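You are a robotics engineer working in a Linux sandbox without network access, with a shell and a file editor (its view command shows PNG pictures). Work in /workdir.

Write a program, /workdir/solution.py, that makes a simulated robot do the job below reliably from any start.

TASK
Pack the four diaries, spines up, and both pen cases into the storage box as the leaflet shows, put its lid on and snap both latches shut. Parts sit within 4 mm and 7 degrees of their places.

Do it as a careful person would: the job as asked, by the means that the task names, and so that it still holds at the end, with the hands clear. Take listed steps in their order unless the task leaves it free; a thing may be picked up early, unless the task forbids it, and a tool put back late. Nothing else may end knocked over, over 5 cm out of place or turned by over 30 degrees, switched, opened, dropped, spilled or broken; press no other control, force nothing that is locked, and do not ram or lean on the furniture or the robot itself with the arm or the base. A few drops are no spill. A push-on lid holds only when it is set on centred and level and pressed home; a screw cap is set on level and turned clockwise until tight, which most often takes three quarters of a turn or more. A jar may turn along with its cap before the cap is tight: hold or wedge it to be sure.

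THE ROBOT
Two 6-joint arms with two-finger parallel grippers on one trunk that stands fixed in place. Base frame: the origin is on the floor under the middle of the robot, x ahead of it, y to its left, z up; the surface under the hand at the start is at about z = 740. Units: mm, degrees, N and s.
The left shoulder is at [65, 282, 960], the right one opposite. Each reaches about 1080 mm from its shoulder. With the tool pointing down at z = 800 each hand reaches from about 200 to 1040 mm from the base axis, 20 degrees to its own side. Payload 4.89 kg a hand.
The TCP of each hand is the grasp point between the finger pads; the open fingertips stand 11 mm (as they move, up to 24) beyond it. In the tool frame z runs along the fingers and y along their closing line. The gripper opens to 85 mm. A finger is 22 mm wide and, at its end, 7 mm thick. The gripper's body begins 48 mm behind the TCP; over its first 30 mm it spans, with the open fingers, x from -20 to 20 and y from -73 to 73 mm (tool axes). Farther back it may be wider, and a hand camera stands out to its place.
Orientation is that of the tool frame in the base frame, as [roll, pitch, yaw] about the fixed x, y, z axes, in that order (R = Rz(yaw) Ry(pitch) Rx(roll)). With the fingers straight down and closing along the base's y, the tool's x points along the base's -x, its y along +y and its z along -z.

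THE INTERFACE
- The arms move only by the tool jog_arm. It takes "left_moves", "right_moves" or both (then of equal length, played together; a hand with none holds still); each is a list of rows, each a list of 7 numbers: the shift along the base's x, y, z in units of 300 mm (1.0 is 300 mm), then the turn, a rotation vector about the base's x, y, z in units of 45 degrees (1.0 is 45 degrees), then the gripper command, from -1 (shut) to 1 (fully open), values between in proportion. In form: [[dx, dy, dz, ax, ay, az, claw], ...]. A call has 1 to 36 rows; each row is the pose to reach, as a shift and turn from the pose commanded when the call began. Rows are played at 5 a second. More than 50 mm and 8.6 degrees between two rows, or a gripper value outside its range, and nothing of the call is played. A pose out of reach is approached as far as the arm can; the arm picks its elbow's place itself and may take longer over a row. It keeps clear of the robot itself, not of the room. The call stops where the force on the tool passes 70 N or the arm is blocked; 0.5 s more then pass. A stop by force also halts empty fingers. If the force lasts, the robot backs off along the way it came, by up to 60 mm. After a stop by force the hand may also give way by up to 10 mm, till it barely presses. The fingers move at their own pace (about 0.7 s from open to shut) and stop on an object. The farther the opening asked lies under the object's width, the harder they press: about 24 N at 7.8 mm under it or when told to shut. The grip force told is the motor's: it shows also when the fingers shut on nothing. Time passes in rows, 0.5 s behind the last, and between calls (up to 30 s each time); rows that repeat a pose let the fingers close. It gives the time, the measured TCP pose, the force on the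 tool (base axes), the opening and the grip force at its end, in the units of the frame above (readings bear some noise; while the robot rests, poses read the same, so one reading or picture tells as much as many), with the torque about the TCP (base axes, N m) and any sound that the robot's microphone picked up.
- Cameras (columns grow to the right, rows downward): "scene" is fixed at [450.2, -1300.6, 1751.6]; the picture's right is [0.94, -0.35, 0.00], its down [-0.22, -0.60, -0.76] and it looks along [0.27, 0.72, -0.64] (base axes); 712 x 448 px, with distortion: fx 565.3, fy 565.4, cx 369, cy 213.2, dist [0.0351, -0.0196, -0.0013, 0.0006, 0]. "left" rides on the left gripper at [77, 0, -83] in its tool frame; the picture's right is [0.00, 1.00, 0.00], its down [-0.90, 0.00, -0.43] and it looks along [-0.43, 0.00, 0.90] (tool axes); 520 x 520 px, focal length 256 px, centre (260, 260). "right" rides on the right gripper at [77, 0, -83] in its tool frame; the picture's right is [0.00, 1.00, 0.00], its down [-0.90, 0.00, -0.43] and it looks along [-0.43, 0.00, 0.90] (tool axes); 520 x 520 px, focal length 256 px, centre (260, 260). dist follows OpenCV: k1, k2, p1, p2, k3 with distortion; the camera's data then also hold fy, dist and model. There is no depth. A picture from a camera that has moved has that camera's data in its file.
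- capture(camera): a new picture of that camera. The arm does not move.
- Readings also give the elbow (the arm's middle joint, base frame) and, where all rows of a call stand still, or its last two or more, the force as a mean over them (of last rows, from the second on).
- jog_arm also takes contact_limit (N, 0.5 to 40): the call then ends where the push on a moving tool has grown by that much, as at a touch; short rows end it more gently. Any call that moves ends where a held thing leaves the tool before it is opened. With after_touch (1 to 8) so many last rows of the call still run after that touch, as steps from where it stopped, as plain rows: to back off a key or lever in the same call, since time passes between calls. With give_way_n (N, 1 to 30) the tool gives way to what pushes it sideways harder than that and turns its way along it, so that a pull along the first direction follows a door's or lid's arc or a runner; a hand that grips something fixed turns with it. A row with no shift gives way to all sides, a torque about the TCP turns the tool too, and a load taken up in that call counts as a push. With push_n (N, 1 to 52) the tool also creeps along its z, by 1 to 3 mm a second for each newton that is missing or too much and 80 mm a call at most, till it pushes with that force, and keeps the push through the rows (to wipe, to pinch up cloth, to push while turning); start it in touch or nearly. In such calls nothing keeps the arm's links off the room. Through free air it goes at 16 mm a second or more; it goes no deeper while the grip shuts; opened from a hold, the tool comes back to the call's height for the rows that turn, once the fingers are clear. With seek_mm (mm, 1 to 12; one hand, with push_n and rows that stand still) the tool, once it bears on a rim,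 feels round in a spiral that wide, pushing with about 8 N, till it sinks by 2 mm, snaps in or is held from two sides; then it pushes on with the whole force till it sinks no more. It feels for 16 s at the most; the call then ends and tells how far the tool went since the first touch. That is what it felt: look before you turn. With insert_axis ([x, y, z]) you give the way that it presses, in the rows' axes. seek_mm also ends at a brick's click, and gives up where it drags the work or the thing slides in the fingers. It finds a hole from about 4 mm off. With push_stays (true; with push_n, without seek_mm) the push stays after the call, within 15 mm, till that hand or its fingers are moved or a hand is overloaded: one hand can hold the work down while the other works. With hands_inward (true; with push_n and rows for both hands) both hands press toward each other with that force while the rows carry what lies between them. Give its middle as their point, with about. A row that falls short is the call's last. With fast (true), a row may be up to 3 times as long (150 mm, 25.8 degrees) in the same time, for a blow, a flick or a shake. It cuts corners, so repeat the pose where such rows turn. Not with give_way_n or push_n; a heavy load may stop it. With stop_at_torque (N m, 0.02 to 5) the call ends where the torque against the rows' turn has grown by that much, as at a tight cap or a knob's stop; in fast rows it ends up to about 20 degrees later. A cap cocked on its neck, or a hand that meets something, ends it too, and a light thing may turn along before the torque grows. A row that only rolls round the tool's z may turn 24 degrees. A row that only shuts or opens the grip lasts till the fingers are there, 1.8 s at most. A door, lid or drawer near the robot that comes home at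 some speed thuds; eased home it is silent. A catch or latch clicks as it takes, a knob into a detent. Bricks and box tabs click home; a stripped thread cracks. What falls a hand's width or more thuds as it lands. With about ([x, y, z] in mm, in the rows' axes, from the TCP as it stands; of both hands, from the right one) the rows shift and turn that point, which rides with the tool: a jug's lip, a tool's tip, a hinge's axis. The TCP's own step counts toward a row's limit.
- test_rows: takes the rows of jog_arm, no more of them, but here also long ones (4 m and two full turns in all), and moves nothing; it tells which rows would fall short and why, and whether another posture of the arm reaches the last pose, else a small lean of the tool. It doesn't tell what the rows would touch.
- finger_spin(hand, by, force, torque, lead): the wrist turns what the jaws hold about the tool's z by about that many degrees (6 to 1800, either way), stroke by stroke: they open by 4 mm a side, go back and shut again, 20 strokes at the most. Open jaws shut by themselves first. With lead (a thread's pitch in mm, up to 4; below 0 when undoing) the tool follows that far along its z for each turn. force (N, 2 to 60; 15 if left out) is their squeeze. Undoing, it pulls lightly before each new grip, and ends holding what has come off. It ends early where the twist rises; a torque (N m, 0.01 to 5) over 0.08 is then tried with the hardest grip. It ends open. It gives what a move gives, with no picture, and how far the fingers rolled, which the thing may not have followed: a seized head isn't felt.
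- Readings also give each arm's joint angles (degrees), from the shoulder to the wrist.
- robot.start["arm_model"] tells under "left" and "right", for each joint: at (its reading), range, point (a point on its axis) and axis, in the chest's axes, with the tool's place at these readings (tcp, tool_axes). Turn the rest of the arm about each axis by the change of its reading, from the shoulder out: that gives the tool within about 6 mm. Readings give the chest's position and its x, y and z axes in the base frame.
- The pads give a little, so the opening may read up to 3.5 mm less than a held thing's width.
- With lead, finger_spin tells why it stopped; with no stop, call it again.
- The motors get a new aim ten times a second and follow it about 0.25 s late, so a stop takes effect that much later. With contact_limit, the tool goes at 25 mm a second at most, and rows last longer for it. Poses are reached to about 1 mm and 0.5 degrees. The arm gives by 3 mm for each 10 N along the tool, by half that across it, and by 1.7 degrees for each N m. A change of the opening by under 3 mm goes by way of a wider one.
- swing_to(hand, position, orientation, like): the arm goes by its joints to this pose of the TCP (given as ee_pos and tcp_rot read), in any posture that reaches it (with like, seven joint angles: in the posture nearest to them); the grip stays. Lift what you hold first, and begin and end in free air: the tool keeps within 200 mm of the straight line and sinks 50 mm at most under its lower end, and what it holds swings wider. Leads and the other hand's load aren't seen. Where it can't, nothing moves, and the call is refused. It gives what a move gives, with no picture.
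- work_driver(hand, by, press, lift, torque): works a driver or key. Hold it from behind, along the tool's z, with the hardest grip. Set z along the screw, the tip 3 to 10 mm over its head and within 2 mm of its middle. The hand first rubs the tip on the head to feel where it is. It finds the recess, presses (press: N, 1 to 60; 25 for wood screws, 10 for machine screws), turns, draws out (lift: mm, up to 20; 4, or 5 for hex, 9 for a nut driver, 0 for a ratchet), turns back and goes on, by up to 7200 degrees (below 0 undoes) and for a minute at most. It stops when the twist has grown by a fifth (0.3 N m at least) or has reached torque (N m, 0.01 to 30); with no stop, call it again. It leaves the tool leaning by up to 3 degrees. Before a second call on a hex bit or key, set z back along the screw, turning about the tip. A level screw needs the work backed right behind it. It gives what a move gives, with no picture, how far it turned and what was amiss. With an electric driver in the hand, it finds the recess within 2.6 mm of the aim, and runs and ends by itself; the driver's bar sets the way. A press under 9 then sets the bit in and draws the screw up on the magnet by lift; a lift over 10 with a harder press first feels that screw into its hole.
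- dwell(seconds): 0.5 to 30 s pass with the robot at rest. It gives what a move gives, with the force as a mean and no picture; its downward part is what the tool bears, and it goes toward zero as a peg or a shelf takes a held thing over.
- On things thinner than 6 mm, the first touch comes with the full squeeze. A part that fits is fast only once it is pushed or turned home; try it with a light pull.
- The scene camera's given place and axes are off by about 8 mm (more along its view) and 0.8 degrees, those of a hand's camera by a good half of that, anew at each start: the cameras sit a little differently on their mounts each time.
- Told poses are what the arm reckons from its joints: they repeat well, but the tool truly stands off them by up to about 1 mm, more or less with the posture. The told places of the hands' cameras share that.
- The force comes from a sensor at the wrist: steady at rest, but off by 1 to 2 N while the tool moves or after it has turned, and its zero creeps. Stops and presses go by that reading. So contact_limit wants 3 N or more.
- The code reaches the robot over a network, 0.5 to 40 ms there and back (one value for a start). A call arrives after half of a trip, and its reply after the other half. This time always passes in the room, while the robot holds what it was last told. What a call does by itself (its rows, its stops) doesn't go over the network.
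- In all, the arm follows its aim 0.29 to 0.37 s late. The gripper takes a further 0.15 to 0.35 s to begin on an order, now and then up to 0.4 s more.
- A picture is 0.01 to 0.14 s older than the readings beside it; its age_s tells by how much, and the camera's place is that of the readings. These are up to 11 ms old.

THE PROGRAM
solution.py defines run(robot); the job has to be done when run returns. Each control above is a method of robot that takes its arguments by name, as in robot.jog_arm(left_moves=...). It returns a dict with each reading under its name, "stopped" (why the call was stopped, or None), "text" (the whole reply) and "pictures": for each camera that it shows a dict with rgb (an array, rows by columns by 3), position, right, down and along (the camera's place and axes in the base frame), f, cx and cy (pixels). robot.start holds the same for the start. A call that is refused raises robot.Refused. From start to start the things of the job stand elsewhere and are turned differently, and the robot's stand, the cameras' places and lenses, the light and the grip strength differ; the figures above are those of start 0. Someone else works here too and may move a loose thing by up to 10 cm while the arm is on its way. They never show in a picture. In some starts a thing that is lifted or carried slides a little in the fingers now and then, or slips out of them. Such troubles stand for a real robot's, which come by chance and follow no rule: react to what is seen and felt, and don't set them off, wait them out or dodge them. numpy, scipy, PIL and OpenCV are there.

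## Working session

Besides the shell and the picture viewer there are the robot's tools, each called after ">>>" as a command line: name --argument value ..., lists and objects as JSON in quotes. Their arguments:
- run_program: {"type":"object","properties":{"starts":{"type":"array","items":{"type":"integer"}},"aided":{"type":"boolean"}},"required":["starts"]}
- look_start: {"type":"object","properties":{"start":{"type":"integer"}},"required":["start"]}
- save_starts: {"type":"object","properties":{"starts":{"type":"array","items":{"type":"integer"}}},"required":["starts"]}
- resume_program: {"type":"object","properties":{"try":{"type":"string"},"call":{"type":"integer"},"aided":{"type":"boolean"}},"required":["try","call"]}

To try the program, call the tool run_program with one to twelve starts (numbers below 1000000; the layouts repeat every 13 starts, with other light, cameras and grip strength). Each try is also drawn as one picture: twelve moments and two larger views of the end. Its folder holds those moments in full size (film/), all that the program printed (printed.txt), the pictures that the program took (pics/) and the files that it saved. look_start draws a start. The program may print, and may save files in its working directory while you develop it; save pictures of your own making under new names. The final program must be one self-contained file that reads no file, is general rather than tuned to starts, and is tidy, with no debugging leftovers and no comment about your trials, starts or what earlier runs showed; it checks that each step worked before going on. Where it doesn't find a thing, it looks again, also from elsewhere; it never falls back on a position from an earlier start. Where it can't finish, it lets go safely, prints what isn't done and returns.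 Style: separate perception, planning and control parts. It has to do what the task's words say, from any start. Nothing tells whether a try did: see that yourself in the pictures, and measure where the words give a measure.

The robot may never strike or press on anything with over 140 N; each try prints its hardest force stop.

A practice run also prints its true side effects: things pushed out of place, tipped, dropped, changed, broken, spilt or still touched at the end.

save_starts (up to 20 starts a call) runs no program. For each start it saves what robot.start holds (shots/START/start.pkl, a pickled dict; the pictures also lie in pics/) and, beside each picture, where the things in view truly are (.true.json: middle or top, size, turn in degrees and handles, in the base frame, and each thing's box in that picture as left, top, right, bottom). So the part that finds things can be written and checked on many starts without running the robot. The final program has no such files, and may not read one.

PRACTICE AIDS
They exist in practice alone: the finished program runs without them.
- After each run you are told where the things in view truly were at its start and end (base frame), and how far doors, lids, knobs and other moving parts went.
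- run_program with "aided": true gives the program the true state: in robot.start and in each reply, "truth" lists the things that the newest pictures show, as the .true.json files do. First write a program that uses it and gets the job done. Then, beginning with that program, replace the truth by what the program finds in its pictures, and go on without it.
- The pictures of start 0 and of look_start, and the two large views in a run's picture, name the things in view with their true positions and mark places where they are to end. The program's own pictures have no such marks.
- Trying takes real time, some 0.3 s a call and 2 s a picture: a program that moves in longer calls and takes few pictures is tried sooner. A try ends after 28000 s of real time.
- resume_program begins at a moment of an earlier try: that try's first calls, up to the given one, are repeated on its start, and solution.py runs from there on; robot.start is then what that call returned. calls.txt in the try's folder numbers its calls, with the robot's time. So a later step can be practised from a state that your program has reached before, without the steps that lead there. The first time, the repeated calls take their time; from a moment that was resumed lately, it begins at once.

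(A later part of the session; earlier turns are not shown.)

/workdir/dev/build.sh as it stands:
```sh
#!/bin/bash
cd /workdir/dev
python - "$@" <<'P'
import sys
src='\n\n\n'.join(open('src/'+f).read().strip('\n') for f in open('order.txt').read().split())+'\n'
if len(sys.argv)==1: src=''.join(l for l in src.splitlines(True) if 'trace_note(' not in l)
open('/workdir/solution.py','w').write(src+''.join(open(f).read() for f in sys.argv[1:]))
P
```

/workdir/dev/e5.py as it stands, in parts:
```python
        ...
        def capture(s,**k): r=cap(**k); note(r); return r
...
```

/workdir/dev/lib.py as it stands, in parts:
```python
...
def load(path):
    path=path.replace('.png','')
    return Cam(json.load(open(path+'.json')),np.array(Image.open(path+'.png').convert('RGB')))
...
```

```bash
cd /workdir/runs/043_start3004; grep -n "calibration" dbg.txt; n=$(grep -n "PLAN lid" dbg.txt | head -1 | cut -d: -f1); sed -n "$((n-16)),$((n+60))p" dbg.txt | cut -c1-170
```

```text
1:[14 28s]   calibration  [0.14, 0.09, 0.27, 0.14] 0.4617177883549369
2:[31 68s]   calibration  [0.21, 0.22, 0.15, 0.2] 0.5773251687115422
[202 537s]     box  sup 0.81 n 57 d 0.3  true-est [ 0.3 -2.6 -0.5] yaw -0.5 tilt 0/0.0
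[202 537s]     thing green  sup 1.00 n 80 d 0.3 1.00 true-est [ 0.7 -2.2  0. ] yaw 0.2 tilt 0/0.0
[202 537s]   home green  [-1.  -0.1  0.3]
[208 551s]     box  sup 0.94 n 159 d 0.2  true-est [ 0.5 -0.  -0.5] yaw -0.3 tilt 0/0.0
[208 551s]     thing blue d sup 1.00 n 80 d 0.3 1.00 true-est [0.5 0.7 0. ] yaw -0.3 tilt 0/0.0
[208 551s]     thing pink d sup 1.00 n 80 d 0.3 1.00 true-est [1.5 0.5 0. ] yaw 0.5 tilt 0/0.0
[208 551s]     thing purple sup 1.00 n 80 d 0.3 1.00 true-est [1.  1.3 0. ] yaw 0.1 tilt 0/0.0
[208 551s]     thing white  sup 1.00 n 80 d 0.3 1.00 true-est [1.  0.9 0. ] yaw 0.4 tilt 0/0.0
[208 551s]     thing yellow sup 1.00 n 80 d 0.4 1.00 true-est [0.4 1.  0. ] yaw -0.4 tilt 0/0.0
[208 551s]     thing green  sup 0.99 n 79 d 0.4 1.00 true-est [0.7 0.5 0. ] yaw 0.3 tilt 0/0.0
[208 551s]   home blue d [-0.6  0.3 -0.1]
[208 551s]   home pink d [-0.4 -0.7  0.2]
[208 551s]   home purple [ 1.2  0.5 -0.4]
[208 551s]   home white  [0.6 0.5 0.3]
[208 551s]   home yellow [1.5 0.4 0.1]
[208 551s]   home green  [-0.9 -0.   0.4]
[208 551s] PLAN lid right cost 0.0 lean 0 tip [ 0.  0. 18.] cam [ -0.  77. 125.] 0,22 -> lid True 0 (0.2s)
[211 557s]     thing lid sup 1.00 n 122 d 0.1 1.00 true-est [0.2 0.4 0.3] yaw -0.3 tilt 0/0.0
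[217 586s] !!SLID handled box lid [ 0.5  1.  22. ] -> [-0.9 -0.3 26. ] tilt 0 0 since 216
[223 594s]     hand lid sup 0.66 n 89 d 0.2 [-0.1  0.2 -3.5 -0.4 -0.  -0.1] true-est [-0.1 -1.2 -0.6] yaw 0.5 tilt 0/0.3
[223 594s]     box  sup 0.94 n 94 d 0.4  true-est [-2.1 -3.3 -0.5] yaw -0.6 tilt 0/0.0
[228 601s]     hand lid sup 0.71 n 95 d 0.2 [-0.   0.   0.   0.1 -0.  -0. ] true-est [ 0.3 -0.8 -0.5] yaw 0.5 tilt 0/0.2
[228 601s]     box  sup 0.98 n 58 d 0.4  true-est [-3.  -2.8 -0.5] yaw -0.6 tilt 0/0.0
[230 606s] STOP right stopped in row 6 (right hand): the force on the tool changed by as much as was asked; the commanded pose now lies on the row's line, as far along as
[231 606s]     hand lid sup 0.96 n 44 d 0.2 [-0.2  0.8  0.2  1.3  0.2 -0.1] true-est [ 0.8 -0.8 -0.8] yaw 0.6 tilt 1/1.5
[231 606s]   seat lid [-0.3  0.6 10.2  1.4  0.2 -0.2] (0, 0)
[240 621s]     hand lid sup 0.69 n 94 d 0.3 [ 0.4 -0.1 -2.   0.3 -0.9  0.1] true-est [ 0.1 -0.6  1.4] yaw -0.0 tilt 0/0.8
[240 621s]     box  sup 0.96 n 93 d 0.4  true-est [-1.9 -2.4 -0.5] yaw -0.6 tilt 0/0.0
[245 627s]     hand lid sup 0.70 n 95 d 0.2 [-0.7  0.1  0.2  0.1  1.8  0.1] true-est [ 0.5 -0.5  1.2] yaw 0.4 tilt 1/1.3
[245 627s]     box  sup 0.98 n 58 d 0.4  true-est [-2.5 -2.6 -0.5] yaw -0.5 tilt 0/0.0
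[248 634s] STOP right stopped in row 8 (right hand): the force on the tool changed by as much as was asked; the commanded pose now lies on the row's line, as far along as
[248 634s]   seat lid [-0.2  1.   2.2 -0.6 -0.3 -0.3] (0, 0)
[254 644s]     box  sup 1.00 n 34 d 0.5  true-est [-3.  -3.1 -0.5] yaw -0.6 tilt 0/0.0
[254 644s]     thing lid sup 1.00 n 117 d 0.1 1.00 true-est [-0.2 -0.1  0.3] yaw -0.2 tilt 0/0.0
[254 644s]   home lid [-2.9  3.1 -0.3]
[254 644s] PLAN lid right cost 0.0 lean 0 tip [ 0.  0. 18.] cam [ -0.  77. 125.] 0,22 -> lid True 0 (0.1s)
[259 652s]     thing lid sup 1.00 n 115 d 0.1 1.00 true-est [-0.4 -0.4  0.3] yaw -0.3 tilt 0/0.0
[270 676s]     hand lid sup 0.66 n 87 d 0.3 [-0.2 -0.  -0.3 -0.  -0.  -0.2] true-est [ 0.6 -0.1  0.1] yaw 0.6 tilt 1/0.2
[270 676s]     box  sup 0.98 n 96 d 0.4  true-est [-1.6 -2.8 -0.5] yaw -0.5 tilt 0/0.0
[275 682s]     hand lid sup 0.71 n 94 d 0.2 [-0.5 -0.1 -1.1  0.1  1.1  0. ] true-est [ 0.2 -0.   1.2] yaw 0.6 tilt 0/0.9
[275 682s]     box  sup 1.00 n 59 d 0.4  true-est [-3.4 -2.7 -0.5] yaw -0.6 tilt 0/0.0
[277 687s] STOP right stopped in row 6 (right hand): the force on the tool changed by as much as was asked; the commanded pose now lies on the row's line, as far along as
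[278 687s]     hand lid sup 1.00 n 41 d 0.2 [ 0.   0.4  1.9  0.1 -0.5 -0.1] true-est [ 0.2 -0.7 -0.2] yaw 0.2 tilt 0/0.1
[278 687s]   seat lid [-0.6  0.2 13.5 -0.1  0.1  0.2] (0, 0)
[279 690s] !!SLID handled box lid [-0.5 -0.3 22. ] -> [-0.3 -0.2 24.9] tilt 0 0 since 278
[287 702s]     hand lid sup 0.65 n 88 d 0.2 [ 0.4 -0.1 -3.2 -0.2 -0.3  0.1] true-est [-0.7 -1.4 -0.8] yaw 0.6 tilt 0/0.5
[287 702s]     box  sup 0.96 n 94 d 0.3  true-est [-2.3 -3.4 -0.5] yaw -0.6 tilt 0/0.0
[292 709s]     hand lid sup 0.68 n 93 d 0.3 [ 0.5  0.  -2.3  0.8 -1.   0.4] true-est [ 0.6 -0.2  1.9] yaw -0.2 tilt 1/1.4
[292 709s]     box  sup 1.00 n 58 d 0.4  true-est [-3.2 -2.8 -0.5] yaw -0.5 tilt 0/0.0
[295 716s] STOP right stopped in row 7 (right hand): the force on the tool changed by as much as was asked; the commanded pose now lies on the row's line, as far along as
[295 716s]   seat lid [-0.2  1.2  3.6 -0.5 -0.2 -0.1] (0, 0)
[301 726s]     box  sup 1.00 n 34 d 0.5  true-est [-2.6 -3.6 -0.5] yaw -0.5 tilt 0/0.0
[301 726s]     thing lid sup 1.00 n 116 d 0.2 1.00 true-est [ 0.4 -0.3  0.3] yaw -0.3 tilt 0/0.0
[301 726s]   home lid [-2.9  3.1 -0.2]
[301 726s] PLAN lid right cost 0.0 lean 0 tip [ 0.  0. 18.] cam [ -0.  77. 125.] 0,22 -> lid True 0 (0.1s)
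[306 734s]     thing lid sup 1.00 n 114 d 0.1 1.00 true-est [ 0.6 -0.5  0.3] yaw -0.3 tilt 0/0.0
[317 757s]     hand lid sup 0.68 n 89 d 0.2 [ 0.1  0.2  0.7  0.3 -0.3  0.3] true-est [ 0.4 -1.  -0.8] yaw 0.2 tilt 0/0.1
[317 757s]     box  sup 0.97 n 96 d 0.4  true-est [-1.8 -2.6 -0.5] yaw -0.6 tilt 0/0.0
[322 763s]     hand lid sup 0.70 n 93 d 0.3 [ 0.1 -0.1 -2.5  0.4 -1.4 -0.4] true-est [ 0.9 -0.8  1.8] yaw 0.5 tilt 0/1.5
[322 763s]     box  sup 0.98 n 58 d 0.4  true-est [-3.  -2.6 -0.5] yaw -0.6 tilt 0/0.0
[325 769s] STOP right stopped in row 4 (right hand): the force on the tool changed by as much as was asked; the commanded pose now lies on the row's line, as far along as
[326 769s]     hand lid sup 0.95 n 39 d 0.2 [-0.2  0.7  2.6  0.2  1.5  0.2] true-est [ 0.3 -0.3 -0.9] yaw 0.5 tilt 2/2.1
[326 769s]   seat lid [-0.3  0.6 10.2  0.2  2.1 -0.1] (0, 0)
[335 785s]     hand lid sup 0.69 n 92 d 0.3 [ 0.6 -0.4 -2.8  0.3 -1.2  0.1] true-est [ 0.5 -0.1  1.8] yaw 0.4 tilt 0/1.3
[335 785s]     box  sup 0.94 n 94 d 0.4  true-est [-1.7 -3.2 -0.5] yaw -0.6 tilt 0/0.0
[340 791s]     hand lid sup 0.70 n 91 d 0.2 [-0.4  0.2  2.5 -0.7  1.2 -0.1] true-est [ 0.9 -0.8 -0.5] yaw 0.5 tilt 2/1.6
[340 791s]     box  sup 0.98 n 58 d 0.4  true-est [-2.3 -2.8 -0.5] yaw -0.6 tilt 0/0.0
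[342 796s] STOP right stopped in row 6 (right hand): the force on the tool changed by as much as was asked; the commanded pose now lies on the row's line, as far along as
[343 796s]     hand lid sup 0.98 n 40 d 0.2 [-0.3  0.4  0.4  0.7  0.4 -0. ] true-est [ 0.3 -0.8 -0. ] yaw -0.5 tilt 1/1.0
[343 796s]   seat lid [-0.1  0.7 12.4  0.7  0.7 -0.1] (0, 0)
[351 809s]     hand lid sup 0.66 n 85 d 0.2 [ 0.1 -0.1 -0.4 -0.2 -0.1 -0. ] true-est [-0.1 -1.4 -0.2] yaw -0.4 tilt 0/0.3
[351 809s]     box  sup 0.95 n 94 d 0.4  true-est [-1.4 -2.3 -0.5] yaw -0.7 tilt 0/0.0
[356 816s]     hand lid sup 0.70 n 90 d 0.2 [ 0.  -0.1  0.1 -0.   0.1  0. ] true-est [ 0.5 -0.6  0. ] yaw 0.0 tilt 0/0.3
[356 816s]     box  sup 0.95 n 58 d 0.4  true-est [-1.9 -1.9 -0.5] yaw -0.6 tilt 0/0.0
[359 822s] STOP right stopped in row 7 (right hand): the force on the tool changed by as much as was asked; the commanded pose now lies on the row's line, as far along as
[359 822s]   seat lid [-0.5  0.8  3.9 -0.2 -0.3 -0.1] (0, 0)
[365 832s]     box  sup 1.00 n 34 d 0.5  true-est [-1.8 -2.7 -0.5] yaw -0.5 tilt 0/0.0
```

```bash
cd /workdir/dev; cat src/b_things.py
```

```text
# ======================================================================================
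# Perception: the box, the parts and the lid
# ======================================================================================

BOX_OUTLINE = (rounded_rectangle(*FOOT_BEAD, (20, 14, 3), thin=True)
               + rounded_rectangle(*FLANGE_BEAD, (16, 12, 4), thin=True)
               + rounded_rectangle(*TOP_BEAD, (16, 12, 4), thin=True))


def below(view, height):
    """A level frame at this height in the middle of what the view shows."""
    eye, way = view.camera[:3, 3], view.tool[:3, :3] @ (-0.14, 0, 1)
    return frame(*(eye + way * (height - eye[2]) / way[2]))


def best_fit(tracer, poses, free, windows=(4, 2.5, 2)):
    return max((fit(tracer, pose, free, windows) for pose in poses), key=Fit.score)


def box_tracer(view, blocks=()):
    return lambda pose, window: [trace(view, view.grey, BOX_OUTLINE, pose, window, blocks)]


def sight_box(view, around=None):
    """The box, near a pose or anywhere, as it seems to a camera that is not yet calibrated."""
    if around is None:
        poses = search(view, view.grey, BOX_OUTLINE[::2], below(view, TABLE), 400, 90, 2)
    else:
        poses = [around, *search(view, view.grey, BOX_OUTLINE, around, 24, 6, 1)]
    poses = [pose @ frame(z=height) for pose in poses for height in (-8, 0, 8)]
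    return best_fit(box_tracer(view), poses, FREE, (7, 5, 3, 2, 2))


def find_box(view, blocks, around):
    """The box's pose, or None. It takes clearer lines to believe that it has moved."""
    tracer = box_tracer(view, blocks)
    stayed = fit(tracer, around, FLAT)
    still = close(stayed.pose, around, 4, 1.5)
    if still and stayed.good(0.88, 25):
        return stayed.pose
    moved = best_fit(tracer, search(view, view.grey, BOX_OUTLINE, around, 24, 6, 1)
                     + search(view, view.grey, BOX_OUTLINE, around, 160, 48), FLAT)
    if moved.good(0.8, 40) and moved.score() > stayed.score():
        return moved.pose
    if still and stayed.good(0.6, 20) and stayed.support > moved.support - 0.1:
        return stayed.pose
    return None


def calibrate(views, box):
    """Finds how a camera sits on its hand from its views of the box, and corrects its mount.

    Returns the box's pose and, for each view, by how many pixels it typically misses that pose.
    """
    def misses(values):
        mount[:] = before @ frame(*values[3:])
        return np.concatenate([m.misses(box @ nudge(FLAT, values[:3])) for m in marks.values()])

    mount, marks = views[0].mount, {}
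    for view in views + views:
        alone = sight_box(view, box)
        if alone.good(0.7, 60):
            marks[view] = trace(view, view.grey, BOX_OUTLINE, alone.pose, 2, ())
            before = mount.copy()
            values, _ = robust_step(misses, (20, 20, 5, 3, 3, 6, 0.4, 0.4, 0.4), 0.6)
            mount[:] = before @ frame(*values[3:])
            box = box @ nudge(FLAT, values[:3])
    return box, [np.median(np.abs(marks[view].misses(box))) if view in marks else math.inf
                 for view in views]


def rib_contrast(views, box):
    """How much brighter the ribs' tops are than their places in a box turned half round."""
    tops = combinations(RIBS, (-RIB_ROW - 4, -RIB_ROW + 4, RIB_ROW - 4, RIB_ROW + 4), [BOX_RIBS]).T
    contrasts = []
    for view in views:
        here, there = (transform(pose, tops) for pose in (box, box @ frame(yaw=180)))
        contrast = view.sample(view.grey, here) - view.sample(view.grey, there)
        contrasts += list(contrast[view.shows(here) & view.shows(there)])
    return np.mean(contrasts)


@functools.cache
def top_outline(thing, inset=0.0, spacing=5.0):
    if thing is LID:
        return rounded_rectangle(122.4, 165.4, 40.3, 13.1, (14, 20, 3))
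    x, y, z = thing.size
    counts = [round((length - 2 * ROUNDING) / spacing) for length in (x, y)]
    return rounded_rectangle(x / 2 - inset, y / 2 - inset, ROUNDING - inset, z - ROUNDING,
                             (*counts, 0))


@functools.cache
def handle_outline():
    """The edges of the lid's dark, arched strap."""
    reach, foot, arch = 65.3, 14.5, 23.5
    t, across = np.linspace(-0.92, 0.92, 18), np.linspace(-6, 6, 5)
    points = np.vstack([
        np.column_stack([10.3 + 0 * t, reach * t, foot + arch * (1 - 0.85 * t**2 - 0.15 * t**4)]),
        combinations(across, [reach], [foot]).T])
    tangents = np.vstack([np.column_stack([0 * t, 0 * t - 1, 2 * arch / reach * t]),
                          np.tile((1, 0, 0), (len(across), 1))])
    return Outline(points, tangents) + Outline(points * (-1, -1, 1), tangents * (-1, -1, 1))


def image_of(view, thing):
    return view.colour.mean(axis=2) if thing is LID else view.likeness(thing.hue)


def outline_from(thing, eye):
    """The edges that bound the thing's colour when it is seen from this point in its frame."""
    top, (x, y, z) = top_outline(thing, ROUNDING, 1.0), thing.size
    fronting = top.fronting(eye)
    if thing is LID:
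        return top[~fronting] + handle_outline()
    outline = top[~fronting].bulged(eye, ROUNDING)
    end = top[fronting & (np.abs(top.tangents[:, 0]) > 0.5)]
    if abs(eye[1]) < y / 2 + 2:
        return (outline + end.bulged(eye, ROUNDING)).thinned(eye, 80)
    outline += end.lowered(thing.band - ROUNDING).bulged(eye, ROUNDING)
    for side in (1, -1):
        if side * eye[0] < x / 2 and (thing.size == PEN_CASE or thing.hue is None):
            radius = ROUNDING if thing.size == PEN_CASE else 0.0
            corner = np.array([side, np.sign(eye[1])]) * (x / 2 - radius, y / 2 - radius)
            points = combinations(*corner[:, None], np.arange(40, z - 6)).T
            tangents = np.tile((0, 0, -np.sign(corner.prod())), (len(points), 1))
            outline += Outline(points, tangents).bulged(eye, radius)
    return outline.thinned(eye, 80)


def tracer_of(thing, views, images, blocks):
    def tracer(pose, window):
        return [trace(view, image, outline_from(thing, (inv(pose) @ view.camera)[:3, 3]), pose,
                      window, blocks) for view, image in zip(views, images)]
    return tracer


def filled(view, thing, pose, blocks):
    """Whether the thing's colour fills its top at this pose."""
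    x, y, z = thing.size
    points = transform(pose, combinations((-x / 4, x / 4), np.linspace(-0.45, 0.45, 12) * y, [z]).T)
    values = view.sample(image_of(view, thing), points)[view.shows(points, blocks)]
    return len(values) > 0 and np.percentile(values, 20) > (0.4 if thing.hue is None else 0.15)


def fit_thing(view, thing, blocks, around, reach, swing, free=FLAT):
    image = image_of(view, thing)
    poses = search(view, image, top_outline(thing), around, reach, swing)
    return best_fit(tracer_of(thing, [view], [image], blocks), [around, *poses], free)


def find_thing(view, thing, blocks, around, reach=16, swing=6):
    """The pose of a part or the lid, in the plane of around and near it, or None."""
    result = fit_thing(view, thing, blocks, around, reach, swing)
    trace_note("thing", thing, result, filled(view, thing, result.pose, blocks))
    seen = result.good(0.72, 30) and filled(view, thing, result.pose, blocks)
    return result.pose if seen else None


def find_anywhere(view, thing, scene):
    """A part or the lid wherever it stands in the view: in or on the box, or beside it."""
    for height in (0.0, LID_SEAT) if thing is LID else (RACK_FLOOR, BOX_FLOOR):
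        pose = find_thing(view, thing, (), below(view, TABLE + height), 400, 90)
        if pose is not None and scene.in_box(pose) == (height in (LID_SEAT, BOX_FLOOR)):
            return pose
    return None


def find_askew(view, thing, spot):
    """The pose of a thing that fell near this spot and may have stuck higher up, or None.

    Of a part only the spine is made out, not how far the rest leans.
    """
    results = [fit_thing(view, thing, (), spot @ frame(z=height), 100, 24,
                         FREE if thing is LID else ASKEW) for height in (-16, 0, 16, 32, 48)]
    result = max(results, key=Fit.score)
    trace_note("askew", thing, result, filled(view, thing, result.pose, ()))
    seen = result.good(0.7, 30, 5) and filled(view, thing, result.pose, ())
    return result.pose if seen else None


def find_in_hand(views, thing, tool, grip):
    """How the held thing sits in the fingers now, as a grip, or None if that can't be made out.

    It can only have sunk or swung between the pads, and most likely it has done neither.
    """
    def change(result):
        moved = inv(expected @ pads) @ result.pose @ pads
        return np.array([2 * moved[1, 3], moved[2, 3], slant(moved)])

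    white = thing is not LID and thing.hue is None
    images = [np.log(view.colour) if white else image_of(view, thing) for view in views]
    tracer, expected = tracer_of(thing, views, images, ()), tool @ inv(grip)
    free, pads = FREE if thing is LID else IN_FINGERS, frame(*grip[:3, 3] + 14 * grip[:3, 2])
    results = [fit(tracer, expected, free)]
    if results[0].support < 0.92:
        z, roll = combinations((0, -5, -11), (0, -4, 4, -9, 9, -15, 15, -22, 22))
        results += [fit(tracer, pose, free, (7, 5, 2.5, 2))
                    for pose in expected @ pads @ frame(z=z, roll=roll) @ inv(pads)]
    result = max(results, key=lambda result: result.support * min(result.found / 40, 1)
                 - 0.006 * np.linalg.norm(change(result)))
    trace_note("hand", thing, result, inv(expected) @ result.pose)
    if not result.good(0.6, 25, 6):
        return None
    if thing is LID:
        return inv(result.pose) @ tool
    if (np.abs(change(result)) < (4, 2.5, 2.5)).all():
        return grip
    slid = inv(expected) @ result.pose
    roll = math.degrees(math.atan2(slid[2, 1], slid[2, 2]))
    return inv(frame(0, slid[1, 3], slid[2, 3], roll)) @ grip


def latch_is_shut(view, hinge):
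    """Whether the latch's beige lip shows on the white lid's border."""
    warmth = (view.colour[..., 0] - view.colour[..., 2]) / view.colour.mean(axis=2)
    lip, lid = (transform(hinge, combinations([inward], range(-32, 33, 4), [22.5]).T)
                for inward in (-8.5, -32))
    contrast = np.median(view.sample(warmth, lip) - view.sample(warmth, lid))
    trace_note("latch", None, round(contrast, 3), None)
    return view.shows(lip).all() and contrast > 0.06
```

```bash
cd /workdir/runs; grep -h "PLAN\|box  sup" 043_start3004/dbg.txt | head -48 | cut -c1-100; for d in 03[2-5]_start* 041* 043*; do [ -f $d/dbg.txt ] && echo "$d $(grep 'home lid' $d/dbg.txt | head -2 | sed 's/.*home lid//' | tr '\n' ' ') seats: $(grep -c 'seat lid' $d/dbg.txt)"; done
```

```text
[41 95s] PLAN blue diary left cost 5.9 lean -14 tip [ 0.  0. 98.] cam [ -0.  100.6 183.2] 0,11 -> wh
[51 131s]     box  sup 0.86 n 139 d 0.2  true-est [-0.5 -2.2 -0.5] yaw 0.4 tilt 0/0.0
[53 138s]     box  sup 0.95 n 81 d 0.2  true-est [-0.6 -2.4 -0.5] yaw 0.4 tilt 0/0.0
[59 151s]     box  sup 0.94 n 115 d 0.2  true-est [-0.6 -2.6 -0.5] yaw 0.4 tilt 0/0.0
[59 151s] PLAN blue diary right cost 2.9 lean 0 tip [  0.   0. 103.] cam [ -0.  77. 210.] 0,11 -> bl
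[71 185s]     box  sup 0.98 n 118 d 0.2  true-est [ 0.9 -0.2 -0.5] yaw 0.6 tilt 0/0.0
[73 191s]     box  sup 0.95 n 78 d 0.2  true-est [ 0.8 -0.  -0.5] yaw 0.7 tilt 0/0.0
[79 204s]     box  sup 0.97 n 109 d 0.2  true-est [ 1.1 -0.3 -0.5] yaw -0.3 tilt 0/0.0
[79 204s] PLAN pink diary left cost 6.0 lean -21 tip [ 0. 10. 98.] cam [ -0.  120.2 170.3] -6,11 -> 
[84 220s] PLAN pink diary left cost 6.8 lean -14 tip [ 0. 10. 98.] cam [ -0.  110.6 183.2] -6,7 -> w
[96 253s]     box  sup 0.86 n 137 d 0.2  true-est [-0.8 -2.  -0.5] yaw -0.5 tilt 0/0.0
[98 260s]     box  sup 0.95 n 72 d 0.2  true-est [-0.6 -2.3 -0.5] yaw -0.5 tilt 0/0.0
[104 272s]     box  sup 0.89 n 106 d 0.2  true-est [-0.4 -2.  -0.5] yaw -0.4 tilt 0/0.0
[104 272s] PLAN pink diary right cost 0.0 lean 0 tip [ 0.  0. 98.] cam [ -0.  77. 205.] 0,11 -> pink
[116 305s]     box  sup 0.91 n 137 d 0.2  true-est [ 0.9 -0.2 -0.5] yaw -0.2 tilt 0/0.0
[118 311s]     box  sup 0.98 n 89 d 0.2  true-est [ 0.9 -0.1 -0.5] yaw -0.3 tilt 0/0.0
[124 324s]     box  sup 0.91 n 107 d 0.2  true-est [ 0.4 -0.5 -0.5] yaw -0.3 tilt 0/0.0
[124 324s] PLAN purple diary right cost 0.4 lean 7 tip [ 0.  0. 98.] cam [ -0.   63.4 213.6] 0,11 ->
[134 352s]     box  sup 0.93 n 128 d 0.2  true-est [ 0.8 -0.8 -0.5] yaw -0.3 tilt 0/0.0
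[136 359s]     box  sup 0.96 n 67 d 0.2  true-est [ 0.7 -0.6 -0.5] yaw -0.3 tilt 0/0.0
[142 372s]     box  sup 0.87 n 95 d 0.2  true-est [ 0.8 -0.5 -0.5] yaw -0.3 tilt 0/0.0
[142 372s] PLAN white diary left cost 1.1 lean -14 tip [ 0.  0. 98.] cam [ -0.  100.6 183.2] 0,11 ->
[154 406s]     box  sup 0.85 n 120 d 0.2  true-est [-0.3 -2.2 -0.5] yaw -0.5 tilt 0/0.0
[156 414s]     box  sup 0.95 n 57 d 0.2  true-est [-0.6 -2.1 -0.5] yaw -0.5 tilt 0/0.0
[162 428s]     box  sup 0.96 n 89 d 0.2  true-est [-0.5 -2.3 -0.5] yaw -0.5 tilt 0/0.0
[162 428s] PLAN yellow pen case right cost 5.3 lean 0 tip [ 0.  0. 99.] cam [ -0.  77. 206.] 0,11 ->
[174 465s]     box  sup 0.99 n 101 d 0.2  true-est [ 0.2 -0.6 -0.5] yaw -0.3 tilt 0/0.0
[176 471s]     box  sup 1.00 n 55 d 0.3  true-est [ 0.1 -0.7 -0.5] yaw -0.3 tilt 0/0.0
[182 484s]     box  sup 1.00 n 78 d 0.2  true-est [ 0.3 -0.6 -0.5] yaw -0.3 tilt 0/0.0
[182 484s] PLAN green pen case left cost 0.1 lean -7 tip [ 0.  0. 94.] cam [ -0.   89.5 190.8] 0,11 
[194 517s]     box  sup 0.92 n 121 d 0.2  true-est [-0.2 -2.  -0.5] yaw -0.5 tilt 0/0.0
[196 524s]     box  sup 0.98 n 54 d 0.2  true-est [ 0.1 -2.2 -0.5] yaw -0.6 tilt 0/0.0
[202 537s]     box  sup 0.81 n 57 d 0.3  true-est [ 0.3 -2.6 -0.5] yaw -0.5 tilt 0/0.0
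[208 551s]     box  sup 0.94 n 159 d 0.2  true-est [ 0.5 -0.  -0.5] yaw -0.3 tilt 0/0.0
[208 551s] PLAN lid right cost 0.0 lean 0 tip [ 0.  0. 18.] cam [ -0.  77. 125.] 0,22 -> lid True 0 
[223 594s]     box  sup 0.94 n 94 d 0.4  true-est [-2.1 -3.3 -0.5] yaw -0.6 tilt 0/0.0
[228 601s]     box  sup 0.98 n 58 d 0.4  true-est [-3.  -2.8 -0.5] yaw -0.6 tilt 0/0.0
[240 621s]     box  sup 0.96 n 93 d 0.4  true-est [-1.9 -2.4 -0.5] yaw -0.6 tilt 0/0.0
[245 627s]     box  sup 0.98 n 58 d 0.4  true-est [-2.5 -2.6 -0.5] yaw -0.5 tilt 0/0.0
[254 644s]     box  sup 1.00 n 34 d 0.5  true-est [-3.  -3.1 -0.5] yaw -0.6 tilt 0/0.0
[254 644s] PLAN lid right cost 0.0 lean 0 tip [ 0.  0. 18.] cam [ -0.  77. 125.] 0,22 -> lid True 0 
[270 676s]     box  sup 0.98 n 96 d 0.4  true-est [-1.6 -2.8 -0.5] yaw -0.5 tilt 0/0.0
[275 682s]     box  sup 1.00 n 59 d 0.4  true-est [-3.4 -2.7 -0.5] yaw -0.6 tilt 0/0.0
[287 702s]     box  sup 0.96 n 94 d 0.3  true-est [-2.3 -3.4 -0.5] yaw -0.6 tilt 0/0.0
[292 709s]     box  sup 1.00 n 58 d 0.4  true-est [-3.2 -2.8 -0.5] yaw -0.5 tilt 0/0.0
[301 726s]     box  sup 1.00 n 34 d 0.5  true-est [-2.6 -3.6 -0.5] yaw -0.5 tilt 0/0.0
[301 726s] PLAN lid right cost 0.0 lean 0 tip [ 0.  0. 18.] cam [ -0.  77. 125.] 0,22 -> lid True 0 
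[317 757s]     box  sup 0.97 n 96 d 0.4  true-est [-1.8 -2.6 -0.5] yaw -0.6 tilt 0/0.0
032_start520  [-0.2 -0.3  0. ]  seats: 2
032_start526  [-0.5  0.2  0.1]  seats: 2
032_start527  [-0.7  0.8 -0.1]  seats: 1
032_start528  [ 0.5  0.3 -0.1]  seats: 2
032_start532  [-0.1  0.4 -0.2]  seats: 2
034_start1002  seats: 0
035_start1002  [ 0.  -0.1  0.2]  seats: 1
035_start1003  [-0.9 -0.  -0.2]  seats: 1
035_start1008  [-0.4 -0.2  0.1]  seats: 1
035_start1009  [-0.6  0.8 -0.3]  seats: 1
035_start1010  [ 1.1 -2.  -0.1]  seats: 1
035_start1011  [-2.  -0.9  0.5]  seats: 1
035_start1012  [1.5 0.  0.1]  seats: 1
035_start1013  [-0.4  0.4 -0.1]  seats: 1
041_start2011  [-1.1 -0.9 -0.5]  seats: 1
043_start3004  [-2.9  3.1 -0.3]  [-2.9  3.1 -0.2]  seats: 21
043_start3014  [-0.4  0.6  0. ]  seats: 1
```

```bash
cd /workdir/runs/042_start3014; sed -n 150,200p calls.txt | tr '\n' ';'; echo; cat ../../dev/lib.py | head -30; python - <<'P'
import json,glob
for f in sorted(glob.glob('pics/*.json'))[30:50]:
    d=json.load(open(f)); print(f, d.get('t'), [round(x) for x in d['position']])
P
```

```text
150 371.4 s capture;151 377.0 s jog_arm;152 378.4 s jog_arm;153 378.4 s capture;154 384.4 s jog_arm;155 385.8 s jog_arm;156 385.8 s capture;157 389.9 s jog_arm;158 391.4 s jog_arm;159 395.3 s jog_arm;160 396.7 s jog_arm;161 398.4 s jog_arm;162 398.4 s capture;163 402.8 s jog_arm;164 404.3 s jog_arm;165 409.1 s jog_arm;166 410.6 s jog_arm;167 410.6 s capture;168 412.2 s jog_arm;169 417.1 s jog_arm;170 418.3 s jog_arm;171 426.6 s jog_arm;172 429.2 s jog_arm;173 431.7 s jog_arm;174 433.2 s jog_arm;175 434.8 s jog_arm;176 434.8 s capture;177 438.6 s jog_arm;178 440.1 s jog_arm;179 440.1 s capture;180 445.6 s jog_arm;181 447.1 s jog_arm;182 447.1 s capture;183 452.8 s jog_arm;184 454.2 s jog_arm;185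 454.3 s capture;186 458.5 s jog_arm;187 459.9 s jog_arm;188 464.0 s jog_arm;189 465.5 s jog_arm;190 465.5 s capture;191 469.6 s jog_arm;192 471.1 s jog_arm;193 471.1 s capture;194 475.0 s jog_arm;195 476.5 s jog_arm;196 476.5 s capture;197 480.6 s jog_arm;198 482.1 s jog_arm;199 482.1 s capture;200 486.5 s jog_arm;
import numpy as np, cv2, json, pickle
from PIL import Image
from scipy.spatial.transform import Rotation as Rot
class Cam:
    def __init__(s,d,rgb=None):
        s.p=np.array(d['position'],float); s.R=np.array([d['right'],d['down'],d['along']],float)
        s.fx=d['f']; s.fy=d.get('fy',d['f']); s.cx=d['cx']; s.cy=d['cy']; s.dist=np.array(d.get('dist',[0]*5),float)
        s.rgb=d.get('rgb',rgb)
        s.K=np.array([[s.fx,0,s.cx],[0,s.fy,s.cy],[0,0,1]])
    def proj(s,P):
        P=np.atleast_2d(np.array(P,float)); q=(P-s.p)@s.R.T
        return cv2.projectPoints(q,np.zeros(3),np.zeros(3),s.K,s.dist)[0].reshape(-1,2)
    def ray(s,uv):
        uv=np.atleast_2d(np.array(uv,float)); n=cv2.undistortPoints(uv.reshape(-1,1,2),s.K,s.dist).reshape(-1,2)
        d=np.c_[n,np.ones(len(n))]@s.R; return d/np.linalg.norm(d,axis=1,keepdims=True)
    def onz(s,uv,z):
        d=s.ray(uv); return s.p+d*((z-s.p[2])/d[:,2])[:,None]
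def load(path):
    path=path.replace('.png','')
    return Cam(json.load(open(path+'.json')),np.array(Image.open(path+'.png').convert('RGB')))
def tri(obs):
    A=np.zeros((3,3));b=np.zeros(3)
    for c,uv in obs:
        d=c.ray(uv)[0]; M=np.eye(3)-np.outer(d,d); A+=M; b+=M@c.p
    return np.linalg.solve(A,b)
def truth(s):
    th={}
    for c in ['scene','left','right']:
        for t in json.load(open(f'/workdir/shots/{s}/pics/000_{c}.true.json'))['things']: th[t['name']]=t
    return th
pics/159_right.json None [774, -274, 1130]
pics/161_right.json None [774, -274, 1011]
pics/168_right.json None [773, -275, 1043]
pics/171_right.json None [785, 61, 1012]
pics/181_right.json None [733, -199, 1249]
pics/184_right.json None [766, -556, 1226]
pics/188_right.json None [882, -578, 1164]
pics/191_right.json None [696, -116, 1243]
pics/198_left.json None [779, 192, 1128]
pics/203_right.json None [784, 61, 1012]
pics/213_right.json None [733, -199, 1249]
pics/216_right.json None [768, -556, 1226]
pics/219_right.json None [885, -579, 1165]
pics/223_right.json None [698, -114, 1242]
pics/228_left.json None [789, 192, 1122]
pics/231_left.json None [864, 168, 1130]
pics/234_left.json None [735, 208, 1242]
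pics/238_left.json None [843, 174, 1169]
pics/243_right.json None [726, -230, 1248]
pics/248_left.json None [706, 152, 1243]
```

```bash
cd /workdir/dev; grep -n "class View" -A45 src/b_see.py; grep -n "class Fit" -A22 src/b_see.py
```

```text
21:class View:
22-    """A hand camera's picture, balanced so that its typical grey is (1, 1, 1)."""
23-
24-    def __init__(self, picture, mount, tool, opening):
25-        self.mount, self.tool = mount, tool
26-        self.focal, self.centre = picture["f"], np.array([picture["cx"], picture["cy"]]) - 0.5
27-        rgb = np.asarray(picture["rgb"], np.float32) + 4
28-        self.open = self.beside_gripper(rgb.shape[:2], opening)
29-        pixels = rgb[self.open][::7]
30-        cast = np.median(pixels / pixels.mean(axis=1, keepdims=True), axis=0)
31-        self.colour = rgb / (cast * np.median(pixels))
32-        self.grey = np.log(self.colour.mean(axis=2))
33-
34-    @property
35-    def camera(self):
36-        return self.tool @ self.mount
37-
38-    def project(self, points):
39-        local = transform(inv(self.camera), points)
40-        return local[..., :2] / np.maximum(local[..., 2:], 1.0) * self.focal + self.centre
41-
42-    def beside_gripper(self, shape, opening):
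43-        """The pixels that show neither the gripper nor the picture's border."""
44-        mask = np.zeros(shape, np.uint8)
45-        body = self.project(transform(self.tool, [(19, 0, -49)]))[0, 1]
46-        mask[4:min(int(body), shape[0] - 4), 4:-4] = 1
47-        balls = gripper_balls(opening)
48-        corners = combinations((-1, 1), (-1, 1), (-1, 1)).T
49-        for sign in (1, -1):
50-            finger = balls[(sign * balls[:, 1] > 0) & (balls[:, 3] < 10), None]
51-            hull = (finger[..., :3] + (finger[..., 3:] + 1) * corners).reshape(-1, 3)
52-            pixels = self.project(transform(self.tool, hull)).astype(np.int32)
53-            cv2.fillConvexPoly(mask, cv2.convexHull(pixels), 0)
54-        return mask > 0
55-
56-    def sample(self, image, points):
57-        pixels = self.project(points)
58-        return map_coordinates(image, [pixels[..., 1], pixels[..., 0]], float, order=1)
59-
60-    def shows(self, points, blocks=()):
61-        """Which points are in the picture, hidden neither by the gripper nor by a block."""
62-        seen = self.sample(self.open, points) > 0.99
63-        for pose, half in blocks:
64-            eye = (inv(pose) @ self.camera)[:3, 3]
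65-            rays = transform(inv(pose), points) - eye + 1e-9
66-            crossings = np.sort([(-half - 1 - eye) / rays, (half + 1 - eye) / rays], axis=0)
219:class Fit:
220-    pose: np.ndarray
221-    support: float              # share of the lines in sight that were found in their place
222-    found: int
223-    doubt: float                # mm or degrees for one pixel of noise, in the worst direction
224-
225-    def good(self, support=0.6, found=25, doubt=1.5):
226-        return self.support >= support and self.found >= found and self.doubt <= doubt
227-
228-    def score(self):
229-        return self.found * self.support
230-
231-
232-def nudge(free, values):
233-    return frame(**dict(zip(free, values)))
234-
235-
236-def robust_step(misses, spread, scale):
237-    """The values that bring most of misses(values) to zero, and how doubtful the worst one is.
238-
239-    spread tells how large each value is likely to be; scale, which misses count as outliers.
240-    """
241-    start = misses(np.zeros(len(spread)))
```

```bash
cd /workdir/runs/042_start3014; sed -n 136,150p calls.txt | tr '\n' ';'; python - <<'P'
from PIL import Image
fs=['171_right','198_left','203_right','231_left']
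im=Image.new('RGB',(1040,1040))
for i,f in enumerate(fs): im.paste(Image.open(f'pics/{f}.png'),(i%2*520,i//2*520))
im.save('/workdir/dev/v_3014.png')
P
```

```text
136 345.0 s jog_arm;137 346.4 s jog_arm;138 346.4 s capture;139 347.6 s jog_arm;140 352.5 s jog_arm;141 353.8 s jog_arm;142 356.3 s jog_arm;143 359.4 s jog_arm;144 362.9 s jog_arm;145 364.3 s jog_arm;146 366.2 s jog_arm;147 366.2 s capture;148 369.9 s jog_arm;149 371.4 s jog_arm;150 371.4 s capture;
```

View /workdir/dev/v_3014.png

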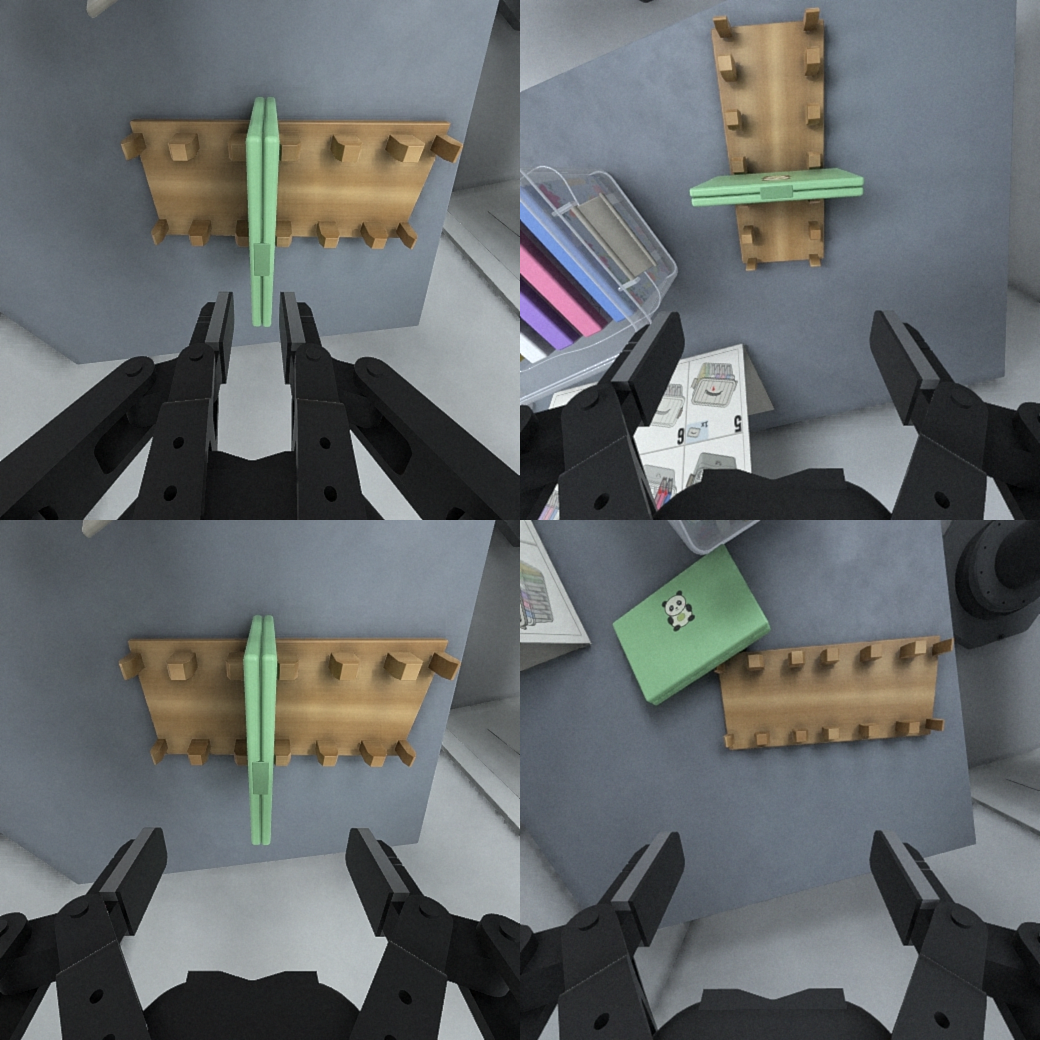

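```bash
cd /workdir/runs; n=$(grep -n "PLAN green" 043_start3014/dbg.txt | head -1 | cut -d: -f1); sed -n "$n,$((n+12))p" 043_start3014/dbg.txt | cut -c1-170; echo; for d in 0[1-4]*_start*; do [ -f $d/dbg.txt ] && grep -H "left the tool" $d/dbg.txt | grep STOP | sed 's/dbg.txt//; s/the held thing left the tool; the commanded pose is now the measured one//; s/stopped in//' | cut -c1-150; done | tail -50
```

```text
[167 414s] PLAN green pen case right cost 1.3 lean 14 tip [  0. -20.  94.] cam [  -0.  -120.6  179.2] 0,11 -> green pen case True 0 (0.4s)
[170 420s]     thing green  sup 0.99 n 79 d 0.4 1.00 true-est [ 1.  -0.9 -0. ] yaw 0.1 tilt 0/0.0
[175 440s] !!SLID green pen case [-10.6  -0.7  61.1] -> [-9.   0.2 64.6] tilt 6 2 since 174
[177 442s]     hand green  sup 1.00 n 54 d 0.4 [-0.2 -3.6 -4.8 -2.2  0.   0.1] true-est [ 0.6 -0.7  1.8] yaw -0.1 tilt 2/2.1
[177 442s]     box  sup 0.95 n 121 d 0.2  true-est [ 0.4  0.1 -0.5] yaw -0.3 tilt 0/0.0
[179 448s]     hand green  sup 0.93 n 50 d 0.6 [-0.2 -1.2  0.7 -0.3  0.   0.1] true-est [0.9 0.3 1.5] yaw 0.4 tilt 0/0.6
[179 448s]     box  sup 0.94 n 66 d 0.3  true-est [ 0.6  0.7 -0.5] yaw -0.4 tilt 0/0.0
[182 457s] STOP right stopped in row 13 (right hand): the force on the tool changed by as much as was asked; the commanded pose now lies on the row's line, as far along a
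[182 457s]   seat green  [-0.3  0.3 -2.1  0.1  0.1  0.1] (0, 0)
[185 462s]     box  sup 0.86 n 72 d 0.3  true-est [ 0.9  0.4 -0.5] yaw -0.3 tilt 0/0.0
[185 462s]     thing green  sup 0.95 n 76 d 0.8 1.00 true-est [0.7 0.4 0. ] yaw 0.3 tilt 0/0.0
[185 462s]   home green  [-0.1 -1.4  0.4]
[189 468s]     box  sup 0.98 n 166 d 0.2  true-est [ 0.4  0.6 -0.5] yaw -0.3 tilt 0/0.0

015_start2/:[51 111s] STOP left  row 11 (left hand):  None [772.8, 101.9, 915.4] [0.2, -0.3, -0.1] 0.0
020_start6/:[190 477s] STOP left  row 12 (left hand):  thud [722.1, 214.2, 1050.9] [-0.3, -0.5, -0.4] 0.0
022_start261/:[160 390s] STOP right  row 10 (right hand):  None [844.6, -56.7, 910.4] [0.0, -0.2, 0.1] 0.0
022_start269/:[53 126s] STOP right  row 11 (right hand):  None [783.6, 88.0, 914.3] [0.0, 0.2, -0.4] 0.0
022_start269/:[115 276s] STOP right  row 13 (right hand):  None [775.1, 81.9, 1040.1] [-0.3, 0.1, 0.2] 0.0
022_start272/:[153 381s] STOP right  row 12 (right hand):  None [845.1, 108.7, 910.4] [0.3, -0.1, 0.1] 0.0
023_start284/:[331 716s] STOP right  row 11 (right hand):  None [671.6, 216.6, 933.4] [0.2, -0.3, 0.3] 0.0
023_start284/:[366 792s] STOP right  row 12 (right hand):  thud [666.9, 211.5, 1030.8] [0.6, -0.4, 0.0] 0.0
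024_start275/:[218 496s] STOP right  row 12 (right hand):  None [908.3, -576.6, 821.7] [-0.5, -0.7, -0.7] 0.0
025_start277/:[112 269s] STOP right  row 1 (right hand):  None [799.8, 81.5, 911.4] [-0.1, -0.6, -0.9] 0.0
025_start277/:[294 699s] STOP right  row 13 (right hand):  None [844.1, -708.8, 967.2] [0.1, 0.0, -0.6] 0.0
029_start392/:[179 424s] STOP right  row 12 (right hand):  None [909.5, -575.7, 820.2] [0.1, -0.2, -1.1] 0.0
029_start395/:[138 333s] STOP right  row 12 (right hand):  None [660.1, 147.5, 912.7] [1.2, -0.4, -1.1] 0.0
030_start397/:[75 180s] STOP left  row 12 (left hand):  None [917.8, 241.3, 1043.8] [0.0, -0.2, -0.1] 0.0
032_start527/:[52 129s] STOP right  row 14 (right hand):  None [905.1, -580.7, 965.9] [2.4, 0.2, -2.2] 0.0
032_start527/:[329 816s] STOP right  row 7 (right hand):  None [918.1, -568.9, 879.5] [-0.6, -0.6, 0.0] 0.0
032_start528/:[227 566s] STOP right  row 12 (right hand):  None [791.5, -216.2, 909.2] [0.1, -0.8, -0.6] 0.0
032_start528/:[322 800s] STOP left  row 1 (left hand):  None [884.4, 201.2, 911.2] [1.3, 0.6, 0.1] 0.0
041_start2011/:[212 539s] STOP right  row 9 (right hand):  None [832.6, -628.5, 823.4] [0.3, 0.4, 0.1] 0.0
043_start3004/:[590 1261s] STOP right  row 10 (right hand):  None [834.9, -160.0, 978.7] [0.3, -0.1, 0.0] 0.0
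043_start3014/:[48 112s] STOP left  row 12 (left hand):  None [770.4, 188.0, 940.9] [0.0, -0.2, 0.4] 0.0
```

```bash
cd /workdir/dev; cat src/e_hand.py; cat src/a_grip.py
```

```text
# ======================================================================================
# Control: one hand
# ======================================================================================

def paced(tools, step, turn):
    """Splits a path into calls: for each the places and rotations of rows that ease in and out."""
    places, rotations = tools[:, :3, 3], Rotation.from_matrix(tools[:, :3, :3])
    effort = np.maximum(np.linalg.norm(np.diff(places, axis=0), axis=1) / step,
                        np.degrees((rotations[1:] * rotations[:-1].inv()).magnitude()) / turn)
    clock = np.append(0, np.cumsum(effort + 1e-6))
    calls = math.ceil(clock[-1] / 32)
    count = np.arange(1, math.ceil(clock[-1] / calls) + 3)
    speeds = np.append(np.minimum(np.minimum(count, count[::-1]) / 2.5, 1), 0)
    for call in range(calls):
        times = np.minimum((call + np.cumsum(speeds) / speeds.sum()) / calls, 1) * clock[-1]
        yield (np.column_stack([np.interp(times, clock, axis) for axis in places.T]),
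               Slerp(clock, rotations)(times))


class Hand:
    """One arm with its gripper and its camera."""

    def __init__(self, robot, side):
        self.robot, self.side = robot, side
        self.readings = robot.start
        self.opening = 85.0             # as last ordered
        self.told_mount = told_mount(robot.start["pictures"][side], self.pose)
        self.mount = self.told_mount.copy()
        self.clicked = False

    @property
    def pose(self):
        return frame(*self.readings[f"{self.side}_ee_pos"], *self.readings[f"{self.side}_tcp_rot"])

    @property
    def width(self):
        return self.readings[f"{self.side}_width"]

    def jog(self, moves, **options):
        rows = [[*map(float, move), self.opening / 42.5 - 1] for move in moves]
        try:
            self.readings = self.robot.jog_arm(**{f"{self.side}_moves": rows}, **options)
        except self.robot.Refused as refusal:
            raise Trouble(f"a move was refused: {refusal}") from refusal
        self.clicked |= "click" in str(self.readings.get("heard"))
        return self.readings["stopped"]

    def grip(self, opening):
        self.opening = float(opening)
        self.jog(np.zeros((1, 6)))

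    def follow(self, tools, step=35.0, turn=8.0, **options):
        """Goes along the poses by so much a row; tells why it stopped early, if it did."""
        if len(tools) == 1 and close(self.pose, tools[0], 0.3, 0.15):
            return None
        for places, rotations in paced(np.array([self.pose, *tools]), step, turn):
            start = self.pose
            turns = (rotations * Rotation.from_matrix(start[:3, :3]).inv()).as_rotvec(degrees=True)
            stopped = self.jog(np.hstack([(places - start[:3, 3]) / 300, turns / 45]), **options)
            if stopped:
                return stopped
        return None

    def move(self, tools, step=35.0, turn=8.0, **options):
        """Goes along poses at which it should touch nothing."""
        stopped = self.follow(tools, step, turn, **options)
        if stopped or not close(self.pose, tools[-1], 6, 3):
            raise Trouble(f"the {self.side} hand did not arrive: {stopped or 'it fell short'}")

    def travel(self, scene, goal, load=None, **options):
        """Goes to the goal round all that is in the way; load holds points of what it carries."""
        legs = route(scene, self.side, self.pose, goal, max(self.width, self.opening), load)
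        if legs is None:
            raise Trouble(f"there is no free way for the {self.side} hand")
        for leg in legs:
            self.move(leg, *(() if load is None else (25.0, 6.5)), **options)

    def withdraw(self):
        """Rises till the fingers are above everything on the table."""
        height = CARRY_HEIGHT + 2 * FINGERTIP - self.pose[2, 3]
        if height > 1:
            self.follow([hovering(self.side, self.pose, height)], 8, 3)

    def look(self):
        picture = self.robot.capture(camera=self.side)["pictures"][self.side]
        return View(picture, self.mount, self.pose, self.width)


def gripper_balls(opening):
    """Balls (x, y, z, radius in the tool frame) that fill the gripper at this opening."""
    pad = opening / 2
    tip = math.sqrt(57.5**2 - (pad - 5.7)**2) - 33.0
    inner, outer = np.array([pad + 7.5, tip - 44.5]), np.array([pad + 25.5, tip - 51.0])
    pivot = np.array([30.6, -83.5])
    span = np.linalg.norm(outer - pivot)
    swing = (math.atan2(*(outer - pivot)[::-1])
             - math.acos((31.7**2 + span**2 - 47.7**2) / (2 * 31.7 * span)))
    crank = pivot + 31.7 * np.array([math.cos(swing), math.sin(swing)])
    quarter = [(7.5, pad + 3.7, tip - back, 3.7) for back in (3.7, 13, 23, 33)]
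    quarter += [(4.0, pad + 9.5, tip - back, 4.0) for back in (13, 22, 31)]
    quarter += [(13.5, *point, 6.0) for point in np.linspace(inner, (13.2, -77.5), 3)]
    quarter += [(7.5, pad + out, tip - back, 6.0) for out, back in ((13.5, 42.0), (19.5, 46.0))]
    quarter += [(7.5, *(outer + share * (crank - outer)), 6.0)
                for share in (0, 0.1, 0.2, 0.3, 0.45, 0.7, 1)]
    fingers = [(sx * x, sy * y, z, r) for x, y, z, r in quarter for sx in (1, -1) for sy in (1, -1)]
    body = [(0, 18, -85, 22), (0, -18, -85, 22), (0, 0, -112, 38), (0, 0, -145, 40),
            (0, 0, -190, 44), (86, 0, -98, 23), (-43, 0, -82, 19), (-43, 0, -104, 19)]
    return np.array(fingers + body, float)
```

```bash
cd /workdir/dev; cat > x10.py <<'P'

def EXPERIMENT(robot):
    s=robot.start
    print(s['t'], s['right_ee_pos'], s['right_tcp_rot'], s['right_width'], s['right_grip_force'], s['right_ft_force'], s['right_ft_torque'])
    r=robot.capture(camera='right')
    print([t for t in r['truth'] if 'green' in t['name']])
    r=robot.capture(camera='scene')
P
./build.sh dbg.py x10.py
```

```text
(no output)
```

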